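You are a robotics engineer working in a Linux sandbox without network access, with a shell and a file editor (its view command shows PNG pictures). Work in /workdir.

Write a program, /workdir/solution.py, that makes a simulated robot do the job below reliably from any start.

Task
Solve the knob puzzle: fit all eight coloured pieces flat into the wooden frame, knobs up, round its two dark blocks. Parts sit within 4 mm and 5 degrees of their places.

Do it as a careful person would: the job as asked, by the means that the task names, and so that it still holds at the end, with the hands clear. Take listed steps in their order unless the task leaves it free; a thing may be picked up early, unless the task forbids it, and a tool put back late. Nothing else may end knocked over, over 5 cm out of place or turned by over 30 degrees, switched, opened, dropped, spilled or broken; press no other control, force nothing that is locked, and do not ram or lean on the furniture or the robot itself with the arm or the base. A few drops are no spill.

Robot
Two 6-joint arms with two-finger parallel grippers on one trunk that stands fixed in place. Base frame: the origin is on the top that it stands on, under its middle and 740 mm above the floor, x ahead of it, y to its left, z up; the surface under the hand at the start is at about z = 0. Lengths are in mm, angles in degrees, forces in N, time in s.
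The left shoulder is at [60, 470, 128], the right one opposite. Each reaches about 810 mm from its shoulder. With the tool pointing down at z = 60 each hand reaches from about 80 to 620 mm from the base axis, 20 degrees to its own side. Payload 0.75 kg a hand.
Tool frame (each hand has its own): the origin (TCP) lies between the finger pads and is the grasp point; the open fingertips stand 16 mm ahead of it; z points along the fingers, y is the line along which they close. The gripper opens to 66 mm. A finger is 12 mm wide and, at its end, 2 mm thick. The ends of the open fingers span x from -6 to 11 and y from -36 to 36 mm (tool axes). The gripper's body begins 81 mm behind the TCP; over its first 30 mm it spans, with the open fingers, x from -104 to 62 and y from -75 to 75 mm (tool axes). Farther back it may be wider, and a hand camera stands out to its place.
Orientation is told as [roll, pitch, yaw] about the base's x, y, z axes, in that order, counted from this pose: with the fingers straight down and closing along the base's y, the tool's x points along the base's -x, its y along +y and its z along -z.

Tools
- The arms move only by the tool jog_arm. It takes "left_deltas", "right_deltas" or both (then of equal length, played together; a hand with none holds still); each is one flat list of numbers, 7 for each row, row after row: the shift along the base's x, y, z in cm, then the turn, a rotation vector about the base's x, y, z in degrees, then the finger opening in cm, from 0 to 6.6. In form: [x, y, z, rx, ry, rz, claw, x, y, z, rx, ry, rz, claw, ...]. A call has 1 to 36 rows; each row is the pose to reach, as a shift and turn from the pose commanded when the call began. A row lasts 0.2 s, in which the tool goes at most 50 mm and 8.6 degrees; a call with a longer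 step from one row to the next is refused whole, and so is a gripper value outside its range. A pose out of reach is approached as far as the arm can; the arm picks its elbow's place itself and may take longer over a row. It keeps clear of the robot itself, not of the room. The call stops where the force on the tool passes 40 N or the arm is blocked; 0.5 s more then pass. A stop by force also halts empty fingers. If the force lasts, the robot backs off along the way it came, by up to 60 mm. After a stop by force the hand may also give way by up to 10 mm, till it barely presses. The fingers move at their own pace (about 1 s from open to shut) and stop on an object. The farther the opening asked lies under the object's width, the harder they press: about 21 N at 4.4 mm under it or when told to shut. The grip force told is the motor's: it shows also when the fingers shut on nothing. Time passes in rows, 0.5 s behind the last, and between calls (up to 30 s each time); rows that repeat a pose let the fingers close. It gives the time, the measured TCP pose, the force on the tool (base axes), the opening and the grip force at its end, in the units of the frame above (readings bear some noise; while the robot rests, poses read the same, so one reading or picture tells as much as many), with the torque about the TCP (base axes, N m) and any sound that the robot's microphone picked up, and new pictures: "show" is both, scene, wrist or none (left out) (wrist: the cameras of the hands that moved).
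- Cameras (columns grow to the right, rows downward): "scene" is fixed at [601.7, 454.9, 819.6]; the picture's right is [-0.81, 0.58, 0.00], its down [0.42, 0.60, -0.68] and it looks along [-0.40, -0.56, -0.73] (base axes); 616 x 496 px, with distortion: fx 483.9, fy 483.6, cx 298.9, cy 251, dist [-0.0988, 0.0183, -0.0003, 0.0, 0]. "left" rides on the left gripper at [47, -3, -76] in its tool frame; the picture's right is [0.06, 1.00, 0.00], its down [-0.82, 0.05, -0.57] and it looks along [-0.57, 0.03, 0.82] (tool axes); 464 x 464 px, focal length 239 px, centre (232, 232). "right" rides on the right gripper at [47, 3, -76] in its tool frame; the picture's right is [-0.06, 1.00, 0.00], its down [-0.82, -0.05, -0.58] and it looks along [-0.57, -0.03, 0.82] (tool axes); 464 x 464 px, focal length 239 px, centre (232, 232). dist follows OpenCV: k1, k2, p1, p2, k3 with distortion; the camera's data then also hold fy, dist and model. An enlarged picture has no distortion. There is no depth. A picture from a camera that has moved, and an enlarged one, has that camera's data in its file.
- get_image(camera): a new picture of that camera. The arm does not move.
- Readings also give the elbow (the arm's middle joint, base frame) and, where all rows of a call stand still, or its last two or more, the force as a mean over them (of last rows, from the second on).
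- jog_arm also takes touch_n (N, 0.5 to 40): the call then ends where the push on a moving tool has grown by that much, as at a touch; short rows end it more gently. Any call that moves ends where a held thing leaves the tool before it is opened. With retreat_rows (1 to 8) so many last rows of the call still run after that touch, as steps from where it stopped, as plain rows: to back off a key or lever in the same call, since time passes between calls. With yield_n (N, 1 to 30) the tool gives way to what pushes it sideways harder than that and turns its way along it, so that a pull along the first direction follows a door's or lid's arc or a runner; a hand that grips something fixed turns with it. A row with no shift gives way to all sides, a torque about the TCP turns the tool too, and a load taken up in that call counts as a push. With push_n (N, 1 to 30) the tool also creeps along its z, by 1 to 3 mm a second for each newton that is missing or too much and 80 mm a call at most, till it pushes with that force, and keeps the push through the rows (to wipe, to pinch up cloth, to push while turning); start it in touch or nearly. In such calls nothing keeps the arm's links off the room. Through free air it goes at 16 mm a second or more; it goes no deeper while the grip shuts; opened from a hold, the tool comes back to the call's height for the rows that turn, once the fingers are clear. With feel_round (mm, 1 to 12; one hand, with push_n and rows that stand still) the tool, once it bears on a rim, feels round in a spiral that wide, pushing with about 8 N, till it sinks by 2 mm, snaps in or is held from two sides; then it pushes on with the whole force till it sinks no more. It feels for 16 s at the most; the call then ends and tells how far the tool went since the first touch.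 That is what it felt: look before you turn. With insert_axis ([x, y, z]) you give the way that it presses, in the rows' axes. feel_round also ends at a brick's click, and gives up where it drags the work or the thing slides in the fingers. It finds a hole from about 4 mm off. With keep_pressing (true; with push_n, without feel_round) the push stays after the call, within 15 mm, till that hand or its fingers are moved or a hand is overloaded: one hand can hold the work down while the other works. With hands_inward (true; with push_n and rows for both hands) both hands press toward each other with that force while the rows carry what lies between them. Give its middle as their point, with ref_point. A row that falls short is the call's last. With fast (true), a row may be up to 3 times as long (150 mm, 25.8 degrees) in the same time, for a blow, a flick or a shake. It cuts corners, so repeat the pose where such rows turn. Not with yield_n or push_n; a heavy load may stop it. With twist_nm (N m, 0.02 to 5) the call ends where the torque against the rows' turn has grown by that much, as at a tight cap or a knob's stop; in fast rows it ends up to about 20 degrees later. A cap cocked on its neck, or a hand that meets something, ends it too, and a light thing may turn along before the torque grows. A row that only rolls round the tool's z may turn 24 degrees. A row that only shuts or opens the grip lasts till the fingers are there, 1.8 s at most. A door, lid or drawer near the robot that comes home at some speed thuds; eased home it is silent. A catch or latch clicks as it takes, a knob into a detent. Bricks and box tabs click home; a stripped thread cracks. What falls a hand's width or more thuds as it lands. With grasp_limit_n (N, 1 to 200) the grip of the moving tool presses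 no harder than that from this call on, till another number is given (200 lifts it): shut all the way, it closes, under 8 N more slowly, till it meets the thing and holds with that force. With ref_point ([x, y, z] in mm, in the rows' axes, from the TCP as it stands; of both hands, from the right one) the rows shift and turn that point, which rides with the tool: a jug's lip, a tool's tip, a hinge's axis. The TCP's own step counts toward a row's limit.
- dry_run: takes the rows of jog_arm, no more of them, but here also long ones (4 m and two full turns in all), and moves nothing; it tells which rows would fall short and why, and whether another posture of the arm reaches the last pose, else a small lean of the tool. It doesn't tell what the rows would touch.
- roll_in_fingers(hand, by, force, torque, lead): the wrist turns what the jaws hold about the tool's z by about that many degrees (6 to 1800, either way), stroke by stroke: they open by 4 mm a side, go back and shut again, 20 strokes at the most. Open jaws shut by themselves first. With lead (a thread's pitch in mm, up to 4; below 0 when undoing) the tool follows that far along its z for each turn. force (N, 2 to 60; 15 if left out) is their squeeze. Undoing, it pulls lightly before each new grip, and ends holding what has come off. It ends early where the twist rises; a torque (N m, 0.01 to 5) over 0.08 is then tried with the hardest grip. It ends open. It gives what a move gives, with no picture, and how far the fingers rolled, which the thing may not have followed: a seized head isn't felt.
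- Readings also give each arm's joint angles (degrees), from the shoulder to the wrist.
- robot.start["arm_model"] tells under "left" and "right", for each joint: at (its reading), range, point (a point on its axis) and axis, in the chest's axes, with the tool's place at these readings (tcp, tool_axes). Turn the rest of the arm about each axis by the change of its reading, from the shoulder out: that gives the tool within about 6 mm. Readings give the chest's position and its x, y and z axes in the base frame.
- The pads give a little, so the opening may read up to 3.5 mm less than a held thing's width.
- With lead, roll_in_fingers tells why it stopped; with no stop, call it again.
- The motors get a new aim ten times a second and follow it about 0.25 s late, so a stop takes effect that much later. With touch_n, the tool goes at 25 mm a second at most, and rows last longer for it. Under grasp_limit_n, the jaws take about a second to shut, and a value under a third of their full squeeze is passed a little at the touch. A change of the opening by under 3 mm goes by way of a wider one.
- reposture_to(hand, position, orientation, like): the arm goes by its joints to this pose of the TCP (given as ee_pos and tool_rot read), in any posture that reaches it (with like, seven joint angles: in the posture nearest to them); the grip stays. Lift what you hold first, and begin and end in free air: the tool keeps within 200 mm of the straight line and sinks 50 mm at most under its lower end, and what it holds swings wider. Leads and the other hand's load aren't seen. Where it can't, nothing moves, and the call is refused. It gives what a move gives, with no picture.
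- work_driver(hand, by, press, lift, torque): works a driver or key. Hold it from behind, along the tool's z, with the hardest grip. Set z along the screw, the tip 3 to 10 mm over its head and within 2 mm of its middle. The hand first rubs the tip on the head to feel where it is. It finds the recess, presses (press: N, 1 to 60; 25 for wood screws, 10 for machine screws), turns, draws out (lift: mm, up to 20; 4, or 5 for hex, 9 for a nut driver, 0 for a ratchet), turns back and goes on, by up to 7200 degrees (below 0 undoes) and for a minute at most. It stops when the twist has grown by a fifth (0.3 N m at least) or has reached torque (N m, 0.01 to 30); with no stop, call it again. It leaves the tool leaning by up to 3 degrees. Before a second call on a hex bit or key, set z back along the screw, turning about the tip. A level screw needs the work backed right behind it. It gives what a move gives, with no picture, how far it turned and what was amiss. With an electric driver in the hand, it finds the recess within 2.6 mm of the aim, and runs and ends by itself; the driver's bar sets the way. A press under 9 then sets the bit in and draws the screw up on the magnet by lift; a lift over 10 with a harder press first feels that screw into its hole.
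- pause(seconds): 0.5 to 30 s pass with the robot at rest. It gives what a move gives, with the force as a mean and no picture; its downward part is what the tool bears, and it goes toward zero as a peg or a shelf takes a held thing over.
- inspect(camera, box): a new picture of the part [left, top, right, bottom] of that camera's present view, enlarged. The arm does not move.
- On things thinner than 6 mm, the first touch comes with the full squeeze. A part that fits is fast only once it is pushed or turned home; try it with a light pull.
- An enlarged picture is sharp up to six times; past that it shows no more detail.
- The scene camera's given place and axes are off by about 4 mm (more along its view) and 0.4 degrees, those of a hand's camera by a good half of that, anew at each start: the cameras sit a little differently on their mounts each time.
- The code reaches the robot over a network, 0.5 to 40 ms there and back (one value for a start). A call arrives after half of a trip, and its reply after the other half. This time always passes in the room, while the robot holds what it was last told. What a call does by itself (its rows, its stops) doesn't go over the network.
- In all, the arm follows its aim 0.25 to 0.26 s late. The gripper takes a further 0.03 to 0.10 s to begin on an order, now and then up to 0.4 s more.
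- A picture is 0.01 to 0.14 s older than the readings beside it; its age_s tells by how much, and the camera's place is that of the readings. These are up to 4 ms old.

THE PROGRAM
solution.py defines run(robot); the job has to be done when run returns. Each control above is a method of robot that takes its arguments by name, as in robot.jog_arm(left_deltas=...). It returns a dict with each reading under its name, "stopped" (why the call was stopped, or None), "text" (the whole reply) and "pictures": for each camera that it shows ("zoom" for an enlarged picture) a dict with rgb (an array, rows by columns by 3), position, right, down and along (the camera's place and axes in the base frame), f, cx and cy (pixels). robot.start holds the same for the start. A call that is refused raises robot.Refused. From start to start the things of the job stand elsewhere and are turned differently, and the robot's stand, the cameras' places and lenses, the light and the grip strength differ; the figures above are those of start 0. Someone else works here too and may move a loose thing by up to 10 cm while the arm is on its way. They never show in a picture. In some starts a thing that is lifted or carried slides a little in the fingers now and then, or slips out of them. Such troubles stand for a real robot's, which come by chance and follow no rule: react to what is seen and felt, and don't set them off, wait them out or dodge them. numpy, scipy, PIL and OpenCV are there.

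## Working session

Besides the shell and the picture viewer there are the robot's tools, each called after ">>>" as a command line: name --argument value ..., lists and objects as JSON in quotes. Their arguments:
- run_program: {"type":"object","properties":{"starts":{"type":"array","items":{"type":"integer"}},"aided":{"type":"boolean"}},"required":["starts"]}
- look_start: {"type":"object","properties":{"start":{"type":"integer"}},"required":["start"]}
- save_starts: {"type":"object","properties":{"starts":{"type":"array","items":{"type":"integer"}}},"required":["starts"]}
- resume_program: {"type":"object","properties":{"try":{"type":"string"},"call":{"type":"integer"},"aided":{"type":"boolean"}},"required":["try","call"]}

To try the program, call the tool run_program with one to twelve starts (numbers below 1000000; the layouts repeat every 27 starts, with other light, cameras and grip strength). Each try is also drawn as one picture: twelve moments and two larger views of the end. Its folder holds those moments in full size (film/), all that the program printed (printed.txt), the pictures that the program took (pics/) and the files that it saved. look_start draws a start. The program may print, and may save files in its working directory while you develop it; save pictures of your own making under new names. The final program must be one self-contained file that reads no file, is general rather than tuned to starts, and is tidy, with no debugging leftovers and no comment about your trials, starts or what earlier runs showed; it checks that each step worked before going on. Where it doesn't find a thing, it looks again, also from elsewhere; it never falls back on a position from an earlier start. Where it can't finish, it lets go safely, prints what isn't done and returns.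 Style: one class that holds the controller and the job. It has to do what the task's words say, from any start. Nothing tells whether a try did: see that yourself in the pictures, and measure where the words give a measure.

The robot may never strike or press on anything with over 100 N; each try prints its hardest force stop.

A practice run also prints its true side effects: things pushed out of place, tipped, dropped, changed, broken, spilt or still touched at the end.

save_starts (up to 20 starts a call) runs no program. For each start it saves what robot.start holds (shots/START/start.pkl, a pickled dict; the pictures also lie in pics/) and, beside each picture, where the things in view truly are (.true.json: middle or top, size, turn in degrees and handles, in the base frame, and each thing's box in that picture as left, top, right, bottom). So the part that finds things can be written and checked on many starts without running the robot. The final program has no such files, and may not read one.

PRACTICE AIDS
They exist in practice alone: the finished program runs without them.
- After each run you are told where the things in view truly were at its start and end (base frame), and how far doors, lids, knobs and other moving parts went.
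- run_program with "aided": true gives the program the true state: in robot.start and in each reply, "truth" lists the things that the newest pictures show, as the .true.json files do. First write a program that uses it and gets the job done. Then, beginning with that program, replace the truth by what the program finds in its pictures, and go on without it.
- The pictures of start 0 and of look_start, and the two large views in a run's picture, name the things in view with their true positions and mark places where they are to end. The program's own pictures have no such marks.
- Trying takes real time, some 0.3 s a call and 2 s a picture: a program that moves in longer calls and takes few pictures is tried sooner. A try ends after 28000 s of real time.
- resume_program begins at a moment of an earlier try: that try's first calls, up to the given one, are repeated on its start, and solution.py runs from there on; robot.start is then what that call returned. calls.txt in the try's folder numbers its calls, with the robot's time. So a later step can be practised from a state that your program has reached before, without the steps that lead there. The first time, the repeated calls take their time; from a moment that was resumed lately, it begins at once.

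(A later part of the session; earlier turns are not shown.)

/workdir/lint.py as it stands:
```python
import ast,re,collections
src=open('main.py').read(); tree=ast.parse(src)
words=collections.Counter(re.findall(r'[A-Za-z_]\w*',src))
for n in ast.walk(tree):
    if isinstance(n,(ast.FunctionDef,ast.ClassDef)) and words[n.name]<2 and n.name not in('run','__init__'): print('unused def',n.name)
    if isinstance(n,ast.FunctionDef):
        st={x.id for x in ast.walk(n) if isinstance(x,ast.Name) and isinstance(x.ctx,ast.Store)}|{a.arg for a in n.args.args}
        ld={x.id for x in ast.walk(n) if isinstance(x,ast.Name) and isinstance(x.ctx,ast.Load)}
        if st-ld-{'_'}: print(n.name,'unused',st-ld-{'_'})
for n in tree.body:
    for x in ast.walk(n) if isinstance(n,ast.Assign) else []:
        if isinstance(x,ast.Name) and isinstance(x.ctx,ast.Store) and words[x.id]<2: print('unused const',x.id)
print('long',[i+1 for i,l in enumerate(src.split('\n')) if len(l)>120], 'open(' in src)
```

View /workdir/runs/042_start318/film.png

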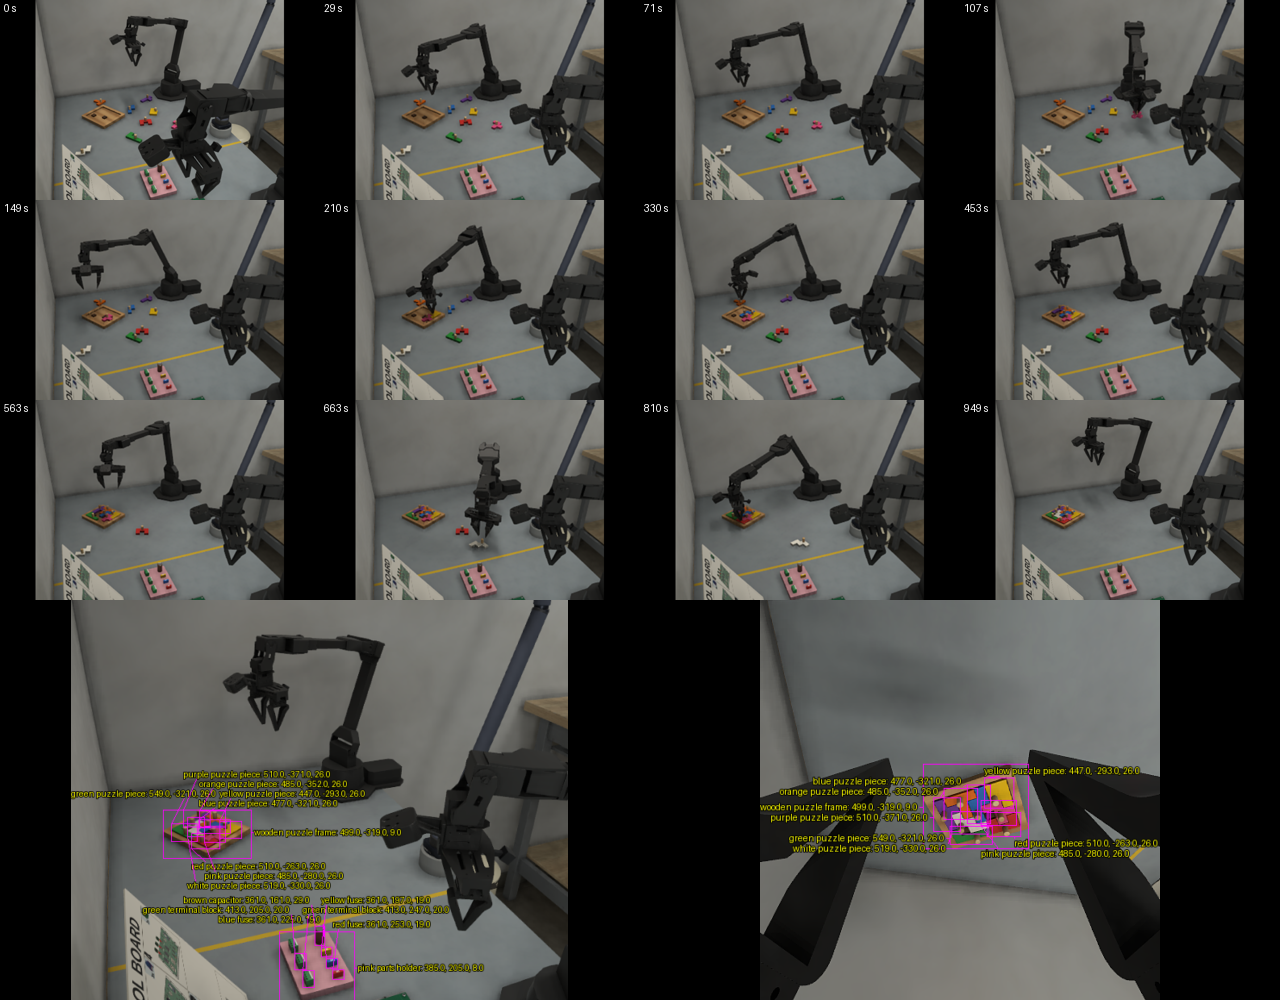

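>>> run_program --starts '[324,325,326,327,328,329,330,331,332,333,334,335]'

```text
start 324: the program ran to its end; ended at 945 s after 671 calls; force stops 0; side effects: none; picture: runs/043_start324/film.png
truly, at the start (base frame, mm): wooden puzzle frame middle [273.0, -183.0, 9.0], turned 104.0 degrees; red puzzle piece middle [471.0, 20.0, 16.0], turned -92.0 degrees; blue puzzle piece middle [494.0, -423.0, 16.0], turned -67.0 degrees; yellow puzzle piece middle [368.0, -401.0, 16.0], turned -13.0 degrees; green puzzle piece middle [232.0, 118.0, 16.0], turned -21.0 degrees; orange puzzle piece middle [106.0, -352.0, 16.0], turned 16.0 degrees; pink puzzle piece middle [556.0, -98.0, 16.0], turned 57.0 degrees; purple puzzle piece middle [530.0, -284.0, 16.0], turned 131.0 degrees; white puzzle piece middle [248.0, -2.0, 16.0], turned 16.0 degrees; brown capacitor middle [361.0, 211.0, 29.0], turned -90.0 degrees; green terminal block middle [413.0, 213.0, 20.0], turned -90.0 degrees; yellow fuse middle [361.0, 247.0, 19.0], turned -90.0 degrees; pink parts holder middle [385.0, 255.0, 8.0], turned -90.0 degrees; green terminal block middle [413.0, 255.0, 20.0], turned -90.0 degrees; blue fuse middle [361.0, 275.0, 19.0], turned -90.0 degrees; red fuse middle [361.0, 303.0, 19.0], turned -90.0 degrees
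truly, at the end (base frame, mm): wooden puzzle frame middle [273.0, -183.0, 9.0], turned 104.0 degrees; red puzzle piece middle [303.0, -134.0, 26.0], turned 104.0 degrees; blue puzzle piece middle [252.0, -177.0, 26.0], turned 104.0 degrees; yellow puzzle piece middle [232.0, -141.0, 26.0], turned 104.0 degrees; green puzzle piece middle [319.0, -202.0, 26.0], turned 104.0 degrees; orange puzzle piece middle [250.0, -208.0, 26.0], turned 104.0 degrees; pink puzzle piece middle [274.0, -141.0, 26.0], turned 104.0 degrees; purple puzzle piece middle [267.0, -236.0, 26.0], turned 104.0 degrees; white puzzle piece middle [289.0, -199.0, 26.0], turned 104.0 degrees; red fuse middle [361.0, 303.0, 19.0], turned -90.0 degrees; blue fuse middle [361.0, 275.0, 19.0], turned -90.0 degrees; yellow fuse middle [361.0, 247.0, 19.0], turned -90.0 degrees; green terminal block middle [413.0, 297.0, 20.0], turned -90.0 degrees; brown capacitor middle [361.0, 211.0, 29.0], turned -90.0 degrees; pink parts holder middle [385.0, 255.0, 8.0], turned -90.0 degrees; green terminal block middle [413.0, 255.0, 20.0], turned -90.0 degrees
Looking again, since the yellow piece was lost from sight.
Looking again, since the orange piece is not seen upright in the fingers.
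All eight pieces are seated.

start 325: the program ran to its end; ended at 959 s after 698 calls; force stops 0; side effects: none; picture: runs/043_start325/film.png
truly, at the start (base frame, mm): wooden puzzle frame middle [191.0, -211.0, 9.0], turned 90.0 degrees; red puzzle piece middle [475.0, -17.0, 16.0], turned 68.0 degrees; blue puzzle piece middle [421.0, -450.0, 16.0], turned 63.0 degrees; yellow puzzle piece middle [516.0, -262.0, 16.0], turned -87.0 degrees; green puzzle piece middle [403.0, -113.0, 16.0], turned 1.0 degrees; orange puzzle piece middle [339.0, -243.0, 16.0], turned 158.0 degrees; pink puzzle piece middle [546.0, -138.0, 16.0], turned 108.0 degrees; purple puzzle piece middle [242.0, -506.0, 16.0], turned -26.0 degrees; white puzzle piece middle [251.0, 107.0, 16.0], turned -164.0 degrees; control board leaflet middle [614.0, 490.0, 133.0], turned -90.0 degrees; red fuse middle [361.0, 303.0, 19.0], turned -90.0 degrees; green terminal block middle [413.0, 297.0, 20.0], turned -90.0 degrees; purple stepper driver middle [415.0, 649.0, 12.0], turned -180.0 degrees; black relay middle [335.0, 680.0, 18.0], turned -96.0 degrees; green terminal block middle [413.0, 255.0, 20.0], turned -90.0 degrees; yellow fuse middle [361.0, 247.0, 19.0], turned -90.0 degrees
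truly, at the end (base frame, mm): wooden puzzle frame middle [193.0, -209.0, 9.0], turned 90.0 degrees; red puzzle piece middle [232.0, -168.0, 26.0], turned 90.0 degrees; blue puzzle piece middle [173.0, -198.0, 26.0], turned 90.0 degrees; yellow puzzle piece middle [162.0, -159.0, 26.0], turned 90.0 degrees; green puzzle piece middle [233.0, -239.0, 26.0], turned 89.0 degrees; orange puzzle piece middle [162.0, -227.0, 26.0], turned 90.0 degrees; pink puzzle piece middle [202.0, -169.0, 26.0], turned 90.0 degrees; purple puzzle piece middle [172.0, -258.0, 26.0], turned 90.0 degrees; white puzzle piece middle [203.0, -228.0, 26.0], turned 89.0 degrees; red fuse middle [361.0, 303.0, 19.0], turned -90.0 degrees; yellow fuse middle [361.0, 247.0, 19.0], turned -90.0 degrees; green terminal block middle [413.0, 297.0, 20.0], turned -90.0 degrees; brown capacitor middle [361.0, 211.0, 29.0], turned -90.0 degrees; pink parts holder middle [385.0, 255.0, 8.0], turned -90.0 degrees; green terminal block middle [413.0, 255.0, 20.0], turned -90.0 degrees; green terminal block middle [413.0, 213.0, 20.0], turned -90.0 degrees
Looking again, since the red piece is not seen upright in the fingers.
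All eight pieces are seated.

start 326: the program ran to its end; ended at 686 s after 526 calls; force stops 0; side effects: none; picture: runs/043_start326/film.png
truly, at the start (base frame, mm): wooden puzzle frame middle [346.0, -352.0, 9.0], turned 102.0 degrees; red puzzle piece middle [192.0, -328.0, 16.0], turned 140.0 degrees; blue puzzle piece middle [493.0, -186.0, 16.0], turned -24.0 degrees; yellow puzzle piece middle [585.0, -407.0, 16.0], turned -108.0 degrees; green puzzle piece middle [143.0, 0.0, 16.0], turned 67.0 degrees; orange puzzle piece middle [413.0, -84.0, 16.0], turned 119.0 degrees; pink puzzle piece middle [244.0, -184.0, 16.0], turned -12.0 degrees; purple puzzle piece middle [184.0, -581.0, 16.0], turned -65.0 degrees; white puzzle piece middle [290.0, -11.0, 16.0], turned -117.0 degrees; purple stepper driver middle [415.0, 549.0, 12.0], turned -180.0 degrees; black relay middle [335.0, 580.0, 18.0], turned -96.0 degrees; control board leaflet middle [614.0, 390.0, 133.0], turned -90.0 degrees; purple stepper driver middle [415.0, 607.0, 12.0], turned 95.0 degrees; black relay middle [335.0, 655.0, 18.0], turned 2.0 degrees; purple stepper driver middle [415.0, 665.0, 12.0], turned -86.0 degrees; red fuse middle [361.0, 203.0, 19.0], turned -90.0 degrees
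truly, at the end (base frame, mm): wooden puzzle frame middle [346.0, -352.0, 9.0], turned 102.0 degrees; red puzzle piece middle [377.0, -304.0, 26.0], turned 102.0 degrees; blue puzzle piece middle [324.0, -346.0, 26.0], turned 102.0 degrees; yellow puzzle piece middle [306.0, -309.0, 26.0], turned 102.0 degrees; green puzzle piece middle [392.0, -372.0, 26.0], turned 102.0 degrees; orange puzzle piece middle [320.0, -377.0, 26.0], turned 102.0 degrees; pink puzzle piece middle [348.0, -310.0, 26.0], turned 102.0 degrees; purple puzzle piece middle [336.0, -405.0, 26.0], turned 103.0 degrees; white puzzle piece middle [360.0, -369.0, 26.0], turned 102.0 degrees; red fuse middle [361.0, 203.0, 19.0], turned -90.0 degrees; black relay middle [335.0, 580.0, 18.0], turned -96.0 degrees; blue fuse middle [361.0, 175.0, 19.0], turned -90.0 degrees; green terminal block middle [413.0, 197.0, 20.0], turned -90.0 degrees; purple stepper driver middle [415.0, 549.0, 12.0], turned -180.0 degrees; yellow fuse middle [361.0, 147.0, 19.0], turned -90.0 degrees; pink parts holder middle [385.0, 155.0, 8.0], turned -90.0 degrees
All eight pieces are seated.

start 327: the program ran to its end; ended at 875 s after 622 calls; force stops 0; side effects: none; picture: runs/043_start327/film.png
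truly, at the start (base frame, mm): wooden puzzle frame middle [365.0, -190.0, 9.0], turned -90.0 degrees; red puzzle piece middle [409.0, 98.0, 16.0], turned 55.0 degrees; blue puzzle piece middle [507.0, -351.0, 16.0], turned 158.0 degrees; yellow puzzle piece middle [370.0, -355.0, 16.0], turned 42.0 degrees; green puzzle piece middle [412.0, -21.0, 16.0], turned -178.0 degrees; orange puzzle piece middle [270.0, -359.0, 16.0], turned -165.0 degrees; pink puzzle piece middle [557.0, -161.0, 16.0], turned 19.0 degrees; purple puzzle piece middle [243.0, -506.0, 16.0], turned -61.0 degrees; white puzzle piece middle [265.0, 79.0, 16.0], turned 123.0 degrees; brown capacitor middle [361.0, 211.0, 29.0], turned -90.0 degrees; green terminal block middle [413.0, 213.0, 20.0], turned -90.0 degrees; yellow fuse middle [361.0, 247.0, 19.0], turned -90.0 degrees; green terminal block middle [413.0, 255.0, 20.0], turned -90.0 degrees; pink parts holder middle [385.0, 255.0, 8.0], turned -90.0 degrees; blue fuse middle [361.0, 275.0, 19.0], turned -90.0 degrees; red fuse middle [361.0, 303.0, 19.0], turned -90.0 degrees
truly, at the end (base frame, mm): wooden puzzle frame middle [366.0, -190.0, 9.0], turned -90.0 degrees; red puzzle piece middle [326.0, -230.0, 26.0], turned -90.0 degrees; blue puzzle piece middle [386.0, -199.0, 26.0], turned -90.0 degrees; yellow puzzle piece middle [396.0, -240.0, 26.0], turned -90.0 degrees; green puzzle piece middle [326.0, -159.0, 26.0], turned -90.0 degrees; orange puzzle piece middle [396.0, -169.0, 26.0], turned -90.0 degrees; pink puzzle piece middle [357.0, -230.0, 26.0], turned -90.0 degrees; purple puzzle piece middle [386.0, -139.0, 26.0], turned -90.0 degrees; white puzzle piece middle [356.0, -169.0, 26.0], turned -90.0 degrees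; blue fuse middle [361.0, 275.0, 19.0], turned -90.0 degrees; yellow fuse middle [361.0, 247.0, 19.0], turned -90.0 degrees; brown capacitor middle [361.0, 211.0, 29.0], turned -90.0 degrees; pink parts holder middle [385.0, 255.0, 8.0], turned -90.0 degrees; green terminal block middle [413.0, 213.0, 20.0], turned -90.0 degrees; control board leaflet middle [614.0, 490.0, 133.0], turned -90.0 degrees
Looking again, since the orange piece was lost from sight.
All eight pieces are seated.

start 328: the program ran to its end; ended at 695 s after 519 calls; force stops 0; side effects: none; picture: runs/043_start328/film.png
truly, at the start (base frame, mm): wooden puzzle frame middle [325.0, -179.0, 9.0], turned 92.0 degrees; red puzzle piece middle [350.0, 118.0, 16.0], turned 84.0 degrees; blue puzzle piece middle [386.0, -350.0, 16.0], turned 176.0 degrees; yellow puzzle piece middle [325.0, -25.0, 16.0], turned -55.0 degrees; green puzzle piece middle [184.0, -276.0, 16.0], turned 65.0 degrees; orange puzzle piece middle [515.0, -293.0, 16.0], turned 161.0 degrees; pink puzzle piece middle [505.0, -81.0, 16.0], turned -30.0 degrees; purple puzzle piece middle [318.0, -380.0, 16.0], turned -173.0 degrees; white puzzle piece middle [111.0, 41.0, 16.0], turned 138.0 degrees; brown capacitor middle [361.0, 211.0, 29.0], turned -90.0 degrees; green terminal block middle [413.0, 213.0, 20.0], turned -90.0 degrees; yellow fuse middle [361.0, 247.0, 19.0], turned -90.0 degrees; pink parts holder middle [385.0, 255.0, 8.0], turned -90.0 degrees; blue fuse middle [361.0, 275.0, 19.0], turned -90.0 degrees
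truly, at the end (base frame, mm): wooden puzzle frame middle [325.0, -179.0, 9.0], turned 92.0 degrees; red puzzle piece middle [363.0, -137.0, 26.0], turned 93.0 degrees; blue puzzle piece middle [304.0, -170.0, 26.0], turned 92.0 degrees; yellow puzzle piece middle [292.0, -130.0, 26.0], turned 92.0 degrees; green puzzle piece middle [366.0, -207.0, 26.0], turned 92.0 degrees; orange puzzle piece middle [296.0, -200.0, 26.0], turned 92.0 degrees; pink puzzle piece middle [333.0, -138.0, 26.0], turned 93.0 degrees; purple puzzle piece middle [307.0, -230.0, 26.0], turned 93.0 degrees; white puzzle piece middle [336.0, -198.0, 26.0], turned 92.0 degrees; blue fuse middle [361.0, 275.0, 19.0], turned -90.0 degrees; yellow fuse middle [361.0, 247.0, 19.0], turned -90.0 degrees; brown capacitor middle [361.0, 211.0, 29.0], turned -90.0 degrees; pink parts holder middle [385.0, 255.0, 8.0], turned -90.0 degrees; green terminal block middle [413.0, 213.0, 20.0], turned -90.0 degrees; control board leaflet middle [614.0, 490.0, 133.0], turned -90.0 degrees
All eight pieces are seated.

start 329: the program ran to its end; ended at 793 s after 569 calls; force stops 0; side effects: none; picture: runs/043_start329/film.png
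truly, at the start (base frame, mm): wooden puzzle frame middle [292.0, -188.0, 9.0], turned 6.0 degrees; red puzzle piece middle [390.0, 23.0, 16.0], turned -15.0 degrees; blue puzzle piece middle [485.0, -346.0, 16.0], turned -6.0 degrees; yellow puzzle piece middle [424.0, -454.0, 16.0], turned -152.0 degrees; green puzzle piece middle [223.0, 147.0, 16.0], turned 135.0 degrees; orange puzzle piece middle [131.0, -330.0, 16.0], turned 1.0 degrees; pink puzzle piece middle [506.0, -43.0, 16.0], turned -177.0 degrees; purple puzzle piece middle [241.0, -360.0, 16.0], turned -97.0 degrees; white puzzle piece middle [197.0, 32.0, 16.0], turned 99.0 degrees; brown capacitor middle [311.0, 211.0, 29.0], turned -90.0 degrees; green terminal block middle [363.0, 213.0, 20.0], turned -90.0 degrees; yellow fuse middle [311.0, 247.0, 19.0], turned -90.0 degrees; green terminal block middle [363.0, 255.0, 20.0], turned -90.0 degrees; pink parts holder middle [335.0, 255.0, 8.0], turned -90.0 degrees; blue fuse middle [311.0, 275.0, 19.0], turned -90.0 degrees; green terminal block middle [363.0, 297.0, 20.0], turned -90.0 degrees
truly, at the end (base frame, mm): wooden puzzle frame middle [293.0, -188.0, 9.0], turned 5.0 degrees; red puzzle piece middle [337.0, -223.0, 26.0], turned 6.0 degrees; blue puzzle piece middle [301.0, -166.0, 26.0], turned 5.0 degrees; yellow puzzle piece middle [340.0, -153.0, 26.0], turned 5.0 degrees; green puzzle piece middle [267.0, -230.0, 26.0], turned 7.0 degrees; orange puzzle piece middle [270.0, -159.0, 26.0], turned 5.0 degrees; pink puzzle piece middle [334.0, -193.0, 26.0], turned 6.0 degrees; purple puzzle piece middle [241.0, -172.0, 26.0], turned 5.0 degrees; white puzzle piece middle [273.0, -199.0, 26.0], turned 7.0 degrees; red fuse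 middle [311.0, 303.0, 19.0], turned -90.0 degrees; blue fuse middle [311.0, 275.0, 19.0], turned -90.0 degrees; green terminal block middle [363.0, 297.0, 20.0], turned -90.0 degrees; yellow fuse middle [311.0, 247.0, 19.0], turned -90.0 degrees; brown capacitor middle [311.0, 211.0, 29.0], turned -90.0 degrees; green terminal block middle [363.0, 255.0, 20.0], turned -90.0 degrees; pink parts holder middle [335.0, 255.0, 8.0], turned -90.0 degrees
All eight pieces are seated.

start 330: the program ran to its end; ended at 884 s after 633 calls; force stops 0; side effects: none; picture: runs/043_start330/film.png
truly, at the start (base frame, mm): wooden puzzle frame middle [365.0, -190.0, 9.0], turned -90.0 degrees; red puzzle piece middle [584.0, 56.0, 16.0], turned -84.0 degrees; blue puzzle piece middle [431.0, -508.0, 16.0], turned -157.0 degrees; yellow puzzle piece middle [267.0, -514.0, 16.0], turned 8.0 degrees; green puzzle piece middle [350.0, 7.0, 16.0], turned 25.0 degrees; orange puzzle piece middle [551.0, -190.0, 16.0], turned -77.0 degrees; pink puzzle piece middle [153.0, 76.0, 16.0], turned -118.0 degrees; purple puzzle piece middle [382.0, -371.0, 16.0], turned -73.0 degrees; white puzzle piece middle [578.0, -95.0, 16.0], turned 99.0 degrees; brown capacitor middle [361.0, 211.0, 29.0], turned -90.0 degrees; green terminal block middle [413.0, 213.0, 20.0], turned -90.0 degrees; yellow fuse middle [361.0, 247.0, 19.0], turned -90.0 degrees; pink parts holder middle [385.0, 255.0, 8.0], turned -90.0 degrees; green terminal block middle [413.0, 255.0, 20.0], turned -90.0 degrees; blue fuse middle [361.0, 275.0, 19.0], turned -90.0 degrees; red fuse middle [361.0, 303.0, 19.0], turned -90.0 degrees
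truly, at the end (base frame, mm): wooden puzzle frame middle [365.0, -190.0, 9.0], turned -90.0 degrees; red puzzle piece middle [326.0, -229.0, 26.0], turned -90.0 degrees; blue puzzle piece middle [384.0, -199.0, 26.0], turned -90.0 degrees; yellow puzzle piece middle [395.0, -240.0, 26.0], turned -90.0 degrees; green puzzle piece middle [325.0, -159.0, 26.0], turned -90.0 degrees; orange puzzle piece middle [396.0, -169.0, 26.0], turned -90.0 degrees; pink puzzle piece middle [355.0, -229.0, 26.0], turned -90.0 degrees; purple puzzle piece middle [385.0, -140.0, 26.0], turned -90.0 degrees; white puzzle piece middle [355.0, -169.0, 26.0], turned -90.0 degrees; red fuse middle [361.0, 303.0, 19.0], turned -90.0 degrees; blue fuse middle [361.0, 275.0, 19.0], turned -90.0 degrees; yellow fuse middle [361.0, 247.0, 19.0], turned -90.0 degrees; green terminal block middle [413.0, 297.0, 20.0], turned -90.0 degrees; brown capacitor middle [361.0, 211.0, 29.0], turned -90.0 degrees; pink parts holder middle [385.0, 255.0, 8.0], turned -90.0 degrees; green terminal block middle [413.0, 255.0, 20.0], turned -90.0 degrees
Looking again, since the right arm was stopped: stopped in row 7 (right hand): the held thing left the tool; the commanded pose is now the measured one.
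All eight pieces are seated.

start 331: the program ran to its end; ended at 970 s after 677 calls; force stops 0; side effects: none; picture: runs/043_start331/film.png
truly, at the start (base frame, mm): wooden puzzle frame middle [387.0, -153.0, 9.0], turned 11.0 degrees; red puzzle piece middle [165.0, -44.0, 16.0], turned 63.0 degrees; blue puzzle piece middle [277.0, -343.0, 16.0], turned 140.0 degrees; yellow puzzle piece middle [543.0, -299.0, 16.0], turned 153.0 degrees; green puzzle piece middle [300.0, 5.0, 16.0], turned -87.0 degrees; orange puzzle piece middle [211.0, -179.0, 16.0], turned 150.0 degrees; pink puzzle piece middle [389.0, 62.0, 16.0], turned 79.0 degrees; purple puzzle piece middle [112.0, -311.0, 16.0], turned 49.0 degrees; white puzzle piece middle [535.0, 46.0, 16.0], turned -161.0 degrees; brown capacitor middle [361.0, 211.0, 29.0], turned -90.0 degrees; green terminal block middle [413.0, 213.0, 20.0], turned -90.0 degrees; yellow fuse middle [361.0, 247.0, 19.0], turned -90.0 degrees; green terminal block middle [413.0, 255.0, 20.0], turned -90.0 degrees; blue fuse middle [361.0, 275.0, 19.0], turned -90.0 degrees; pink parts holder middle [385.0, 255.0, 8.0], turned -90.0 degrees; red fuse middle [361.0, 303.0, 19.0], turned -90.0 degrees
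truly, at the end (base frame, mm): wooden puzzle frame middle [387.0, -153.0, 9.0], turned 11.0 degrees; red puzzle piece middle [435.0, -184.0, 26.0], turned 12.0 degrees; blue puzzle piece middle [393.0, -131.0, 26.0], turned 11.0 degrees; yellow puzzle piece middle [431.0, -113.0, 26.0], turned 11.0 degrees; green puzzle piece middle [365.0, -198.0, 26.0], turned 11.0 degrees; orange puzzle piece middle [363.0, -127.0, 26.0], turned 11.0 degrees; pink puzzle piece middle [429.0, -154.0, 26.0], turned 12.0 degrees; purple puzzle piece middle [336.0, -142.0, 26.0], turned 11.0 degrees; white puzzle piece middle [370.0, -166.0, 26.0], turned 11.0 degrees; red fuse middle [361.0, 303.0, 19.0], turned -90.0 degrees; blue fuse middle [361.0, 275.0, 19.0], turned -90.0 degrees; yellow fuse middle [361.0, 247.0, 19.0], turned -90.0 degrees; green terminal block middle [413.0, 297.0, 20.0], turned -90.0 degrees; brown capacitor middle [361.0, 211.0, 29.0], turned -90.0 degrees; pink parts holder middle [385.0, 255.0, 8.0], turned -90.0 degrees; green terminal block middle [413.0, 255.0, 20.0], turned -90.0 degrees
Looking again, since the frame is not where it was.
All eight pieces are seated.

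start 332: the program ran to its end; ended at 783 s after 559 calls; force stops 0; side effects: none; picture: runs/043_start332/film.png
truly, at the start (base frame, mm): wooden puzzle frame middle [353.0, -144.0, 9.0], turned -100.0 degrees; red puzzle piece middle [159.0, -192.0, 16.0], turned -115.0 degrees; blue puzzle piece middle [268.0, -484.0, 16.0], turned 14.0 degrees; yellow puzzle piece middle [509.0, -478.0, 16.0], turned -165.0 degrees; green puzzle piece middle [145.0, 80.0, 16.0], turned 125.0 degrees; orange puzzle piece middle [186.0, -278.0, 16.0], turned 14.0 degrees; pink puzzle piece middle [547.0, 35.0, 16.0], turned 5.0 degrees; purple puzzle piece middle [392.0, -324.0, 16.0], turned 48.0 degrees; white puzzle piece middle [494.0, -172.0, 16.0], turned -78.0 degrees; brown capacitor middle [361.0, 211.0, 29.0], turned -90.0 degrees; green terminal block middle [413.0, 213.0, 20.0], turned -90.0 degrees; yellow fuse middle [361.0, 247.0, 19.0], turned -90.0 degrees; pink parts holder middle [385.0, 255.0, 8.0], turned -90.0 degrees; green terminal block middle [413.0, 255.0, 20.0], turned -90.0 degrees; blue fuse middle [361.0, 275.0, 19.0], turned -90.0 degrees; red fuse middle [361.0, 303.0, 19.0], turned -90.0 degrees
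truly, at the end (base frame, mm): wooden puzzle frame middle [353.0, -144.0, 9.0], turned -100.0 degrees; red puzzle piece middle [307.0, -177.0, 26.0], turned -100.0 degrees; blue puzzle piece middle [372.0, -157.0, 26.0], turned -100.0 degrees; yellow puzzle piece middle [375.0, -198.0, 26.0], turned -100.0 degrees; green puzzle piece middle [319.0, -107.0, 26.0], turned -100.0 degrees; orange puzzle piece middle [386.0, -130.0, 26.0], turned -100.0 degrees; pink puzzle piece middle [337.0, -181.0, 26.0], turned -100.0 degrees; purple puzzle piece middle [382.0, -98.0, 26.0], turned -100.0 degrees; white puzzle piece middle [347.0, -122.0, 26.0], turned -100.0 degrees; red fuse middle [361.0, 303.0, 19.0], turned -90.0 degrees; blue fuse middle [361.0, 275.0, 19.0], turned -90.0 degrees; yellow fuse middle [361.0, 247.0, 19.0], turned -90.0 degrees; green terminal block middle [413.0, 297.0, 20.0], turned -90.0 degrees; brown capacitor middle [361.0, 211.0, 29.0], turned -90.0 degrees; pink parts holder middle [385.0, 255.0, 8.0], turned -90.0 degrees; green terminal block middle [413.0, 255.0, 20.0], turned -90.0 degrees
All eight pieces are seated.

start 333: the program ran to its end; ended at 718 s after 540 calls; force stops 0; side effects: none; picture: runs/043_start333/film.png
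truly, at the start (base frame, mm): wooden puzzle frame middle [391.0, -332.0, 9.0], turned -91.0 degrees; red puzzle piece middle [374.0, -83.0, 16.0], turned -14.0 degrees; blue puzzle piece middle [44.0, -253.0, 16.0], turned -42.0 degrees; yellow puzzle piece middle [274.0, -79.0, 16.0], turned 162.0 degrees; green puzzle piece middle [188.0, 86.0, 16.0], turned -23.0 degrees; orange puzzle piece middle [214.0, -175.0, 16.0], turned -119.0 degrees; pink puzzle piece middle [307.0, 125.0, 16.0], turned -142.0 degrees; purple puzzle piece middle [434.0, -532.0, 16.0], turned 127.0 degrees; white puzzle piece middle [453.0, 12.0, 16.0], turned 135.0 degrees; control board leaflet middle [564.0, 490.0, 133.0], turned -90.0 degrees; green terminal block middle [363.0, 297.0, 20.0], turned -90.0 degrees; red fuse middle [311.0, 303.0, 19.0], turned -90.0 degrees; purple stepper driver middle [365.0, 649.0, 12.0], turned -180.0 degrees; blue fuse middle [311.0, 275.0, 19.0], turned -90.0 degrees; green terminal block middle [363.0, 255.0, 20.0], turned -90.0 degrees; black relay middle [285.0, 680.0, 18.0], turned -96.0 degrees
truly, at the end (base frame, mm): wooden puzzle frame middle [392.0, -332.0, 9.0], turned -92.0 degrees; red puzzle piece middle [351.0, -371.0, 26.0], turned -91.0 degrees; blue puzzle piece middle [412.0, -342.0, 26.0], turned -91.0 degrees; yellow puzzle piece middle [421.0, -383.0, 26.0], turned -92.0 degrees; green puzzle piece middle [353.0, -301.0, 26.0], turned -91.0 degrees; orange puzzle piece middle [423.0, -313.0, 26.0], turned -92.0 degrees; pink puzzle piece middle [382.0, -371.0, 26.0], turned -91.0 degrees; purple puzzle piece middle [414.0, -283.0, 26.0], turned -91.0 degrees; white puzzle piece middle [384.0, -311.0, 26.0], turned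 -92.0 degrees; red fuse middle [311.0, 303.0, 19.0], turned -90.0 degrees; blue fuse middle [311.0, 275.0, 19.0], turned -90.0 degrees; green terminal block middle [363.0, 297.0, 20.0], turned -90.0 degrees; green terminal block middle [363.0, 255.0, 20.0], turned -90.0 degrees; pink parts holder middle [335.0, 255.0, 8.0], turned -90.0 degrees; control board leaflet middle [564.0, 490.0, 133.0], turned -90.0 degrees; purple stepper driver middle [365.0, 649.0, 12.0], turned -180.0 degrees
All eight pieces are seated.

start 334: the program ran to its end; ended at 1158 s after 817 calls; force stops 0; side effects: none; picture: runs/043_start334/film.png
truly, at the start (base frame, mm): wooden puzzle frame middle [521.0, -178.0, 9.0], turned 77.0 degrees; red puzzle piece middle [241.0, 1.0, 16.0], turned -40.0 degrees; blue puzzle piece middle [571.0, -353.0, 16.0], turned -83.0 degrees; yellow puzzle piece middle [297.0, -437.0, 16.0], turned 80.0 degrees; green puzzle piece middle [223.0, -174.0, 16.0], turned 46.0 degrees; orange puzzle piece middle [318.0, -282.0, 16.0], turned 100.0 degrees; pink puzzle piece middle [321.0, -115.0, 16.0], turned 33.0 degrees; purple puzzle piece middle [215.0, -372.0, 16.0], turned 86.0 degrees; white puzzle piece middle [512.0, 48.0, 16.0], turned 143.0 degrees; brown capacitor middle [361.0, 211.0, 29.0], turned -90.0 degrees; green terminal block middle [413.0, 213.0, 20.0], turned -90.0 degrees; yellow fuse middle [361.0, 247.0, 19.0], turned -90.0 degrees; pink parts holder middle [385.0, 255.0, 8.0], turned -90.0 degrees; green terminal block middle [413.0, 255.0, 20.0], turned -90.0 degrees; blue fuse middle [361.0, 275.0, 19.0], turned -90.0 degrees; red fuse middle [361.0, 303.0, 19.0], turned -90.0 degrees
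truly, at the end (base frame, mm): wooden puzzle frame middle [521.0, -177.0, 9.0], turned 77.0 degrees; red puzzle piece middle [569.0, -148.0, 26.0], turned 77.0 degrees; blue puzzle piece middle [504.0, -163.0, 26.0], turned 77.0 degrees; yellow puzzle piece middle [503.0, -121.0, 26.0], turned 77.0 degrees; green puzzle piece middle [554.0, -216.0, 26.0], turned 77.0 degrees; orange puzzle piece middle [488.0, -189.0, 26.0], turned 77.0 degrees; pink puzzle piece middle [540.0, -141.0, 26.0], turned 77.0 degrees; purple puzzle piece middle [490.0, -221.0, 26.0], turned 77.0 degrees; white puzzle piece middle [527.0, -199.0, 26.0], turned 76.0 degrees; red fuse middle [361.0, 303.0, 19.0], turned -90.0 degrees; blue fuse middle [361.0, 275.0, 19.0], turned -90.0 degrees; yellow fuse middle [361.0, 247.0, 19.0], turned -90.0 degrees; green terminal block middle [413.0, 297.0, 20.0], turned -90.0 degrees; brown capacitor middle [361.0, 211.0, 29.0], turned -90.0 degrees; pink parts holder middle [385.0, 255.0, 8.0], turned -90.0 degrees; green terminal block middle [413.0, 255.0, 20.0], turned -90.0 degrees
Looking again, since the red piece was lost from sight.
Looking again, since the frame is not where it was.
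Looking again, since the frame is not where it was.
All eight pieces are seated.

start 335: the program ran to its end; ended at 883 s after 624 calls; force stops 0; side effects: none; picture: runs/043_start335/film.png
truly, at the start (base frame, mm): wooden puzzle frame middle [533.0, -236.0, 9.0], turned 93.0 degrees; red puzzle piece middle [497.0, 4.0, 16.0], turned 131.0 degrees; blue puzzle piece middle [470.0, -435.0, 16.0], turned -168.0 degrees; yellow puzzle piece middle [293.0, -40.0, 16.0], turned 178.0 degrees; green puzzle piece middle [607.0, 18.0, 16.0], turned -173.0 degrees; orange puzzle piece middle [240.0, -314.0, 16.0], turned 108.0 degrees; pink puzzle piece middle [116.0, 6.0, 16.0], turned 5.0 degrees; purple puzzle piece middle [371.0, -236.0, 16.0], turned -27.0 degrees; white puzzle piece middle [412.0, 118.0, 16.0], turned -57.0 degrees; brown capacitor middle [361.0, 211.0, 29.0], turned -90.0 degrees; green terminal block middle [413.0, 213.0, 20.0], turned -90.0 degrees; yellow fuse middle [361.0, 247.0, 19.0], turned -90.0 degrees; green terminal block middle [413.0, 255.0, 20.0], turned -90.0 degrees; pink parts holder middle [385.0, 255.0, 8.0], turned -90.0 degrees; blue fuse middle [361.0, 275.0, 19.0], turned -90.0 degrees; red fuse middle [361.0, 303.0, 19.0], turned -90.0 degrees
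truly, at the end (base frame, mm): wooden puzzle frame middle [534.0, -235.0, 9.0], turned 93.0 degrees; red puzzle piece middle [571.0, -194.0, 26.0], turned 92.0 degrees; blue puzzle piece middle [513.0, -226.0, 26.0], turned 92.0 degrees; yellow puzzle piece middle [502.0, -187.0, 26.0], turned 92.0 degrees; green puzzle piece middle [574.0, -263.0, 26.0], turned 93.0 degrees; orange puzzle piece middle [504.0, -256.0, 26.0], turned 92.0 degrees; pink puzzle piece middle [542.0, -195.0, 26.0], turned 92.0 degrees; purple puzzle piece middle [515.0, -286.0, 26.0], turned 93.0 degrees; white puzzle piece middle [544.0, -254.0, 26.0], turned 92.0 degrees; pink parts holder middle [385.0, 255.0, 8.0], turned -90.0 degrees; control board leaflet middle [614.0, 490.0, 133.0], turned -90.0 degrees
All eight pieces are seated.
```

```bash
cd /workdir; cmp v8.py solution.py && echo same; wc -l solution.py; python3 lint.py solution.py 2>&1 | tail -3
```

```text
same
1363 solution.py
long [] False
```

>>> run_program --starts '[336,337,338]'

```text
start 336: the program ran to its end; ended at 692 s after 530 calls; force stops 0; side effects: none; picture: runs/044_start336/film.png
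truly, at the start (base frame, mm): wooden puzzle frame middle [334.0, -268.0, 9.0], turned 19.0 degrees; red puzzle piece middle [324.0, 40.0, 16.0], turned 142.0 degrees; blue puzzle piece middle [511.0, -308.0, 16.0], turned 126.0 degrees; yellow puzzle piece middle [227.0, -437.0, 16.0], turned -165.0 degrees; green puzzle piece middle [626.0, -94.0, 16.0], turned -99.0 degrees; orange puzzle piece middle [121.0, -289.0, 16.0], turned -115.0 degrees; pink puzzle piece middle [416.0, -12.0, 16.0], turned -31.0 degrees; purple puzzle piece middle [443.0, -436.0, 16.0], turned -36.0 degrees; white puzzle piece middle [497.0, -177.0, 16.0], turned -53.0 degrees; brown capacitor middle [361.0, 211.0, 29.0], turned -90.0 degrees; yellow fuse middle [361.0, 247.0, 19.0], turned -90.0 degrees; pink parts holder middle [385.0, 255.0, 8.0], turned -90.0 degrees; blue fuse middle [361.0, 275.0, 19.0], turned -90.0 degrees; red fuse middle [361.0, 303.0, 19.0], turned -90.0 degrees
truly, at the end (base frame, mm): wooden puzzle frame middle [335.0, -268.0, 9.0], turned 19.0 degrees; red puzzle piece middle [386.0, -292.0, 26.0], turned 19.0 degrees; blue puzzle piece middle [337.0, -245.0, 26.0], turned 19.0 degrees; yellow puzzle piece middle [372.0, -222.0, 26.0], turned 19.0 degrees; green puzzle piece middle [320.0, -315.0, 26.0], turned 19.0 degrees; orange puzzle piece middle [307.0, -245.0, 26.0], turned 19.0 degrees; pink puzzle piece middle [376.0, -264.0, 26.0], turned 19.0 degrees; purple puzzle piece middle [281.0, -265.0, 26.0], turned 18.0 degrees; white puzzle piece middle [319.0, -283.0, 26.0], turned 18.0 degrees; red fuse middle [361.0, 303.0, 19.0], turned -90.0 degrees; blue fuse middle [361.0, 275.0, 19.0], turned -90.0 degrees; yellow fuse middle [361.0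, 247.0, 19.0], turned -90.0 degrees; brown capacitor middle [361.0, 211.0, 29.0], turned -90.0 degrees; pink parts holder middle [385.0, 255.0, 8.0], turned -90.0 degrees; control board leaflet middle [614.0, 490.0, 133.0], turned -90.0 degrees
All eight pieces are seated.

start 337: the program ran to its end; ended at 679 s after 528 calls; force stops 0; side effects: none; picture: runs/044_start337/film.png
truly, at the start (base frame, mm): wooden puzzle frame middle [355.0, -295.0, 9.0], turned -87.0 degrees; red puzzle piece middle [280.0, -129.0, 16.0], turned 156.0 degrees; blue puzzle piece middle [532.0, -313.0, 16.0], turned 163.0 degrees; yellow puzzle piece middle [500.0, -217.0, 16.0], turned 40.0 degrees; green puzzle piece middle [212.0, 57.0, 16.0], turned -103.0 degrees; orange puzzle piece middle [119.0, -182.0, 16.0], turned -124.0 degrees; pink puzzle piece middle [390.0, -18.0, 16.0], turned -68.0 degrees; purple puzzle piece middle [407.0, -499.0, 16.0], turned 155.0 degrees; white puzzle piece middle [491.0, -128.0, 16.0], turned 168.0 degrees; control board leaflet middle [614.0, 490.0, 133.0], turned -90.0 degrees; red fuse middle [361.0, 303.0, 19.0], turned -90.0 degrees; green terminal block middle [413.0, 297.0, 20.0], turned -90.0 degrees; purple stepper driver middle [415.0, 649.0, 12.0], turned -180.0 degrees; blue fuse middle [361.0, 275.0, 19.0], turned -90.0 degrees; green terminal block middle [413.0, 255.0, 20.0], turned -90.0 degrees; black relay middle [335.0, 680.0, 18.0], turned -96.0 degrees
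truly, at the end (base frame, mm): wooden puzzle frame middle [355.0, -295.0, 9.0], turned -87.0 degrees; red puzzle piece middle [317.0, -337.0, 26.0], turned -87.0 degrees; blue puzzle piece middle [376.0, -304.0, 26.0], turned -87.0 degrees; yellow puzzle piece middle [388.0, -343.0, 26.0], turned -87.0 degrees; green puzzle piece middle [313.0, -267.0, 26.0], turned -87.0 degrees; orange puzzle piece middle [385.0, -273.0, 26.0], turned -87.0 degrees; pink puzzle piece middle [347.0, -336.0, 26.0], turned -87.0 degrees; purple puzzle piece middle [373.0, -243.0, 26.0], turned -87.0 degrees; white puzzle piece middle [345.0, -275.0, 26.0], turned -87.0 degrees; red fuse middle [361.0, 303.0, 19.0], turned -90.0 degrees; blue fuse middle [361.0, 275.0, 19.0], turned -90.0 degrees; yellow fuse middle [361.0, 247.0, 19.0], turned -90.0 degrees; green terminal block middle [413.0, 297.0, 20.0], turned -90.0 degrees; brown capacitor middle [361.0, 211.0, 29.0], turned -90.0 degrees; pink parts holder middle [385.0, 255.0, 8.0], turned -90.0 degrees; green terminal block middle [413.0, 255.0, 20.0], turned -90.0 degrees
All eight pieces are seated.

start 338: the program ran to its end; ended at 787 s after 602 calls; force stops 0; side effects: none; picture: runs/044_start338/film.png
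truly, at the start (base frame, mm): wooden puzzle frame middle [402.0, -288.0, 9.0], turned -36.0 degrees; red puzzle piece middle [359.0, -35.0, 16.0], turned -89.0 degrees; blue puzzle piece middle [80.0, -279.0, 16.0], turned 88.0 degrees; yellow puzzle piece middle [328.0, -610.0, 16.0], turned 10.0 degrees; green puzzle piece middle [179.0, -137.0, 16.0], turned -110.0 degrees; orange puzzle piece middle [236.0, -523.0, 16.0], turned 157.0 degrees; pink puzzle piece middle [136.0, 16.0, 16.0], turned -161.0 degrees; purple puzzle piece middle [144.0, -581.0, 16.0], turned -3.0 degrees; white puzzle piece middle [235.0, 6.0, 16.0], turned -39.0 degrees; brown capacitor middle [261.0, 111.0, 29.0], turned -90.0 degrees; green terminal block middle [313.0, 113.0, 20.0], turned -90.0 degrees; yellow fuse middle [261.0, 147.0, 19.0], turned -90.0 degrees; green terminal block middle [313.0, 155.0, 20.0], turned -90.0 degrees; pink parts holder middle [285.0, 155.0, 8.0], turned -90.0 degrees; blue fuse middle [261.0, 175.0, 19.0], turned -90.0 degrees; green terminal block middle [313.0, 197.0, 20.0], turned -90.0 degrees
truly, at the end (base frame, mm): wooden puzzle frame middle [403.0, -288.0, 9.0], turned -36.0 degrees; red puzzle piece middle [412.0, -343.0, 26.0], turned -36.0 degrees; blue puzzle piece middle [424.0, -277.0, 26.0], turned -36.0 degrees; yellow puzzle piece middle [461.0, -293.0, 26.0], turned -37.0 degrees; green puzzle piece middle [355.0, -302.0, 26.0], turned -35.0 degrees; orange puzzle piece middle [406.0, -252.0, 26.0], turned -36.0 degrees; pink puzzle piece middle [429.0, -319.0, 26.0], turned -36.0 degrees; purple puzzle piece middle [375.0, -241.0, 26.0], turned -36.0 degrees; white puzzle piece middle [381.0, -283.0, 26.0], turned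 -36.0 degrees; red fuse middle [261.0, 203.0, 19.0], turned -90.0 degrees; green terminal block middle [313.0, 197.0, 20.0], turned -90.0 degrees; purple stepper driver middle [315.0, 549.0, 12.0], turned -180.0 degrees; black relay middle [235.0, 580.0, 18.0], turned -96.0 degrees; blue fuse middle [261.0, 175.0, 19.0], turned -90.0 degrees; control board leaflet middle [514.0, 390.0, 133.0], turned -90.0 degrees; yellow fuse middle [261.0, 147.0, 19.0], turned -90.0 degrees
All eight pieces are seated.
```

```bash
cd /workdir; for d in runs/042_start* runs/043_start* runs/044_start*; do echo "== $d: $(cat $d/printed.txt | tr '\n' '|' | cut -c1-400)"; done; ls runs/044_start338; for d in runs/044_start*; do echo $d; grep -i -c "left the tool" $d/calls.txt; grep -i -E "block|thud|stopp" $d/calls.txt | head; done; cmp v8.py solution.py && echo same
```

```text
== runs/042_start312: Looking again, since the orange piece is not seen upright in the fingers.|All eight pieces are seated.|
== runs/042_start313: All eight pieces are seated.|
== runs/042_start314: All eight pieces are seated.|
== runs/042_start315: All eight pieces are seated.|
== runs/042_start316: Looking again, since the yellow piece was lost from sight.|All eight pieces are seated.|
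== runs/042_start317: All eight pieces are seated.|
== runs/042_start318: Looking again, since the red piece was lost from sight.|Looking again, since the right arm was stopped: stopped in row 8 (right hand): the held thing left the tool; the commanded pose is now the measured one.|All eight pieces are seated.|
== runs/042_start319: All eight pieces are seated.|
== runs/042_start320: All eight pieces are seated.|
== runs/042_start321: Looking again, since the red piece was lost from sight.|All eight pieces are seated.|
== runs/042_start322: All eight pieces are seated.|
== runs/042_start323: All eight pieces are seated.|
== runs/043_start324: Looking again, since the yellow piece was lost from sight.|Looking again, since the orange piece is not seen upright in the fingers.|All eight pieces are seated.|
== runs/043_start325: Looking again, since the red piece is not seen upright in the fingers.|All eight pieces are seated.|
== runs/043_start326: All eight pieces are seated.|
== runs/043_start327: Looking again, since the orange piece was lost from sight.|All eight pieces are seated.|
== runs/043_start328: All eight pieces are seated.|
== runs/043_start329: All eight pieces are seated.|
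== runs/043_start330: Looking again, since the right arm was stopped: stopped in row 7 (right hand): the held thing left the tool; the commanded pose is now the measured one.|All eight pieces are seated.|
== runs/043_start331: Looking again, since the frame is not where it was.|All eight pieces are seated.|
== runs/043_start332: All eight pieces are seated.|
== runs/043_start333: All eight pieces are seated.|
== runs/043_start334: Looking again, since the red piece was lost from sight.|Looking again, since the frame is not where it was.|Looking again, since the frame is not where it was.|All eight pieces are seated.|
== runs/043_start335: All eight pieces are seated.|
== runs/044_start336: All eight pieces are seated.|
== runs/044_start337: All eight pieces are seated.|
== runs/044_start338: All eight pieces are seated.|
calls.txt
film
film.png
pics
printed.txt
solution.py
runs/044_start336
0
runs/044_start337
0
runs/044_start338
0
same
```

View /workdir/runs/044_start338/film.png

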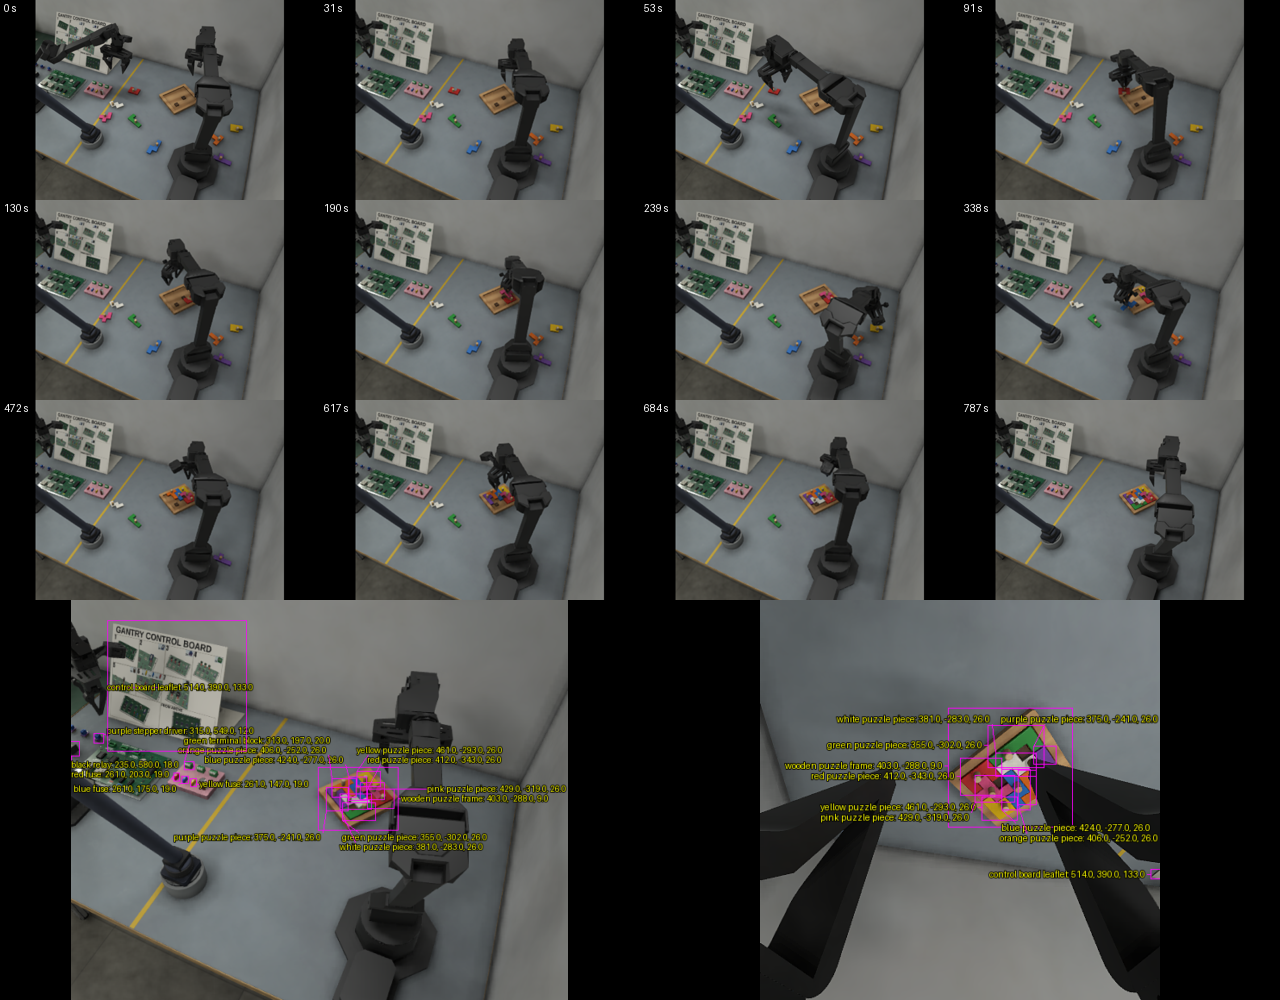

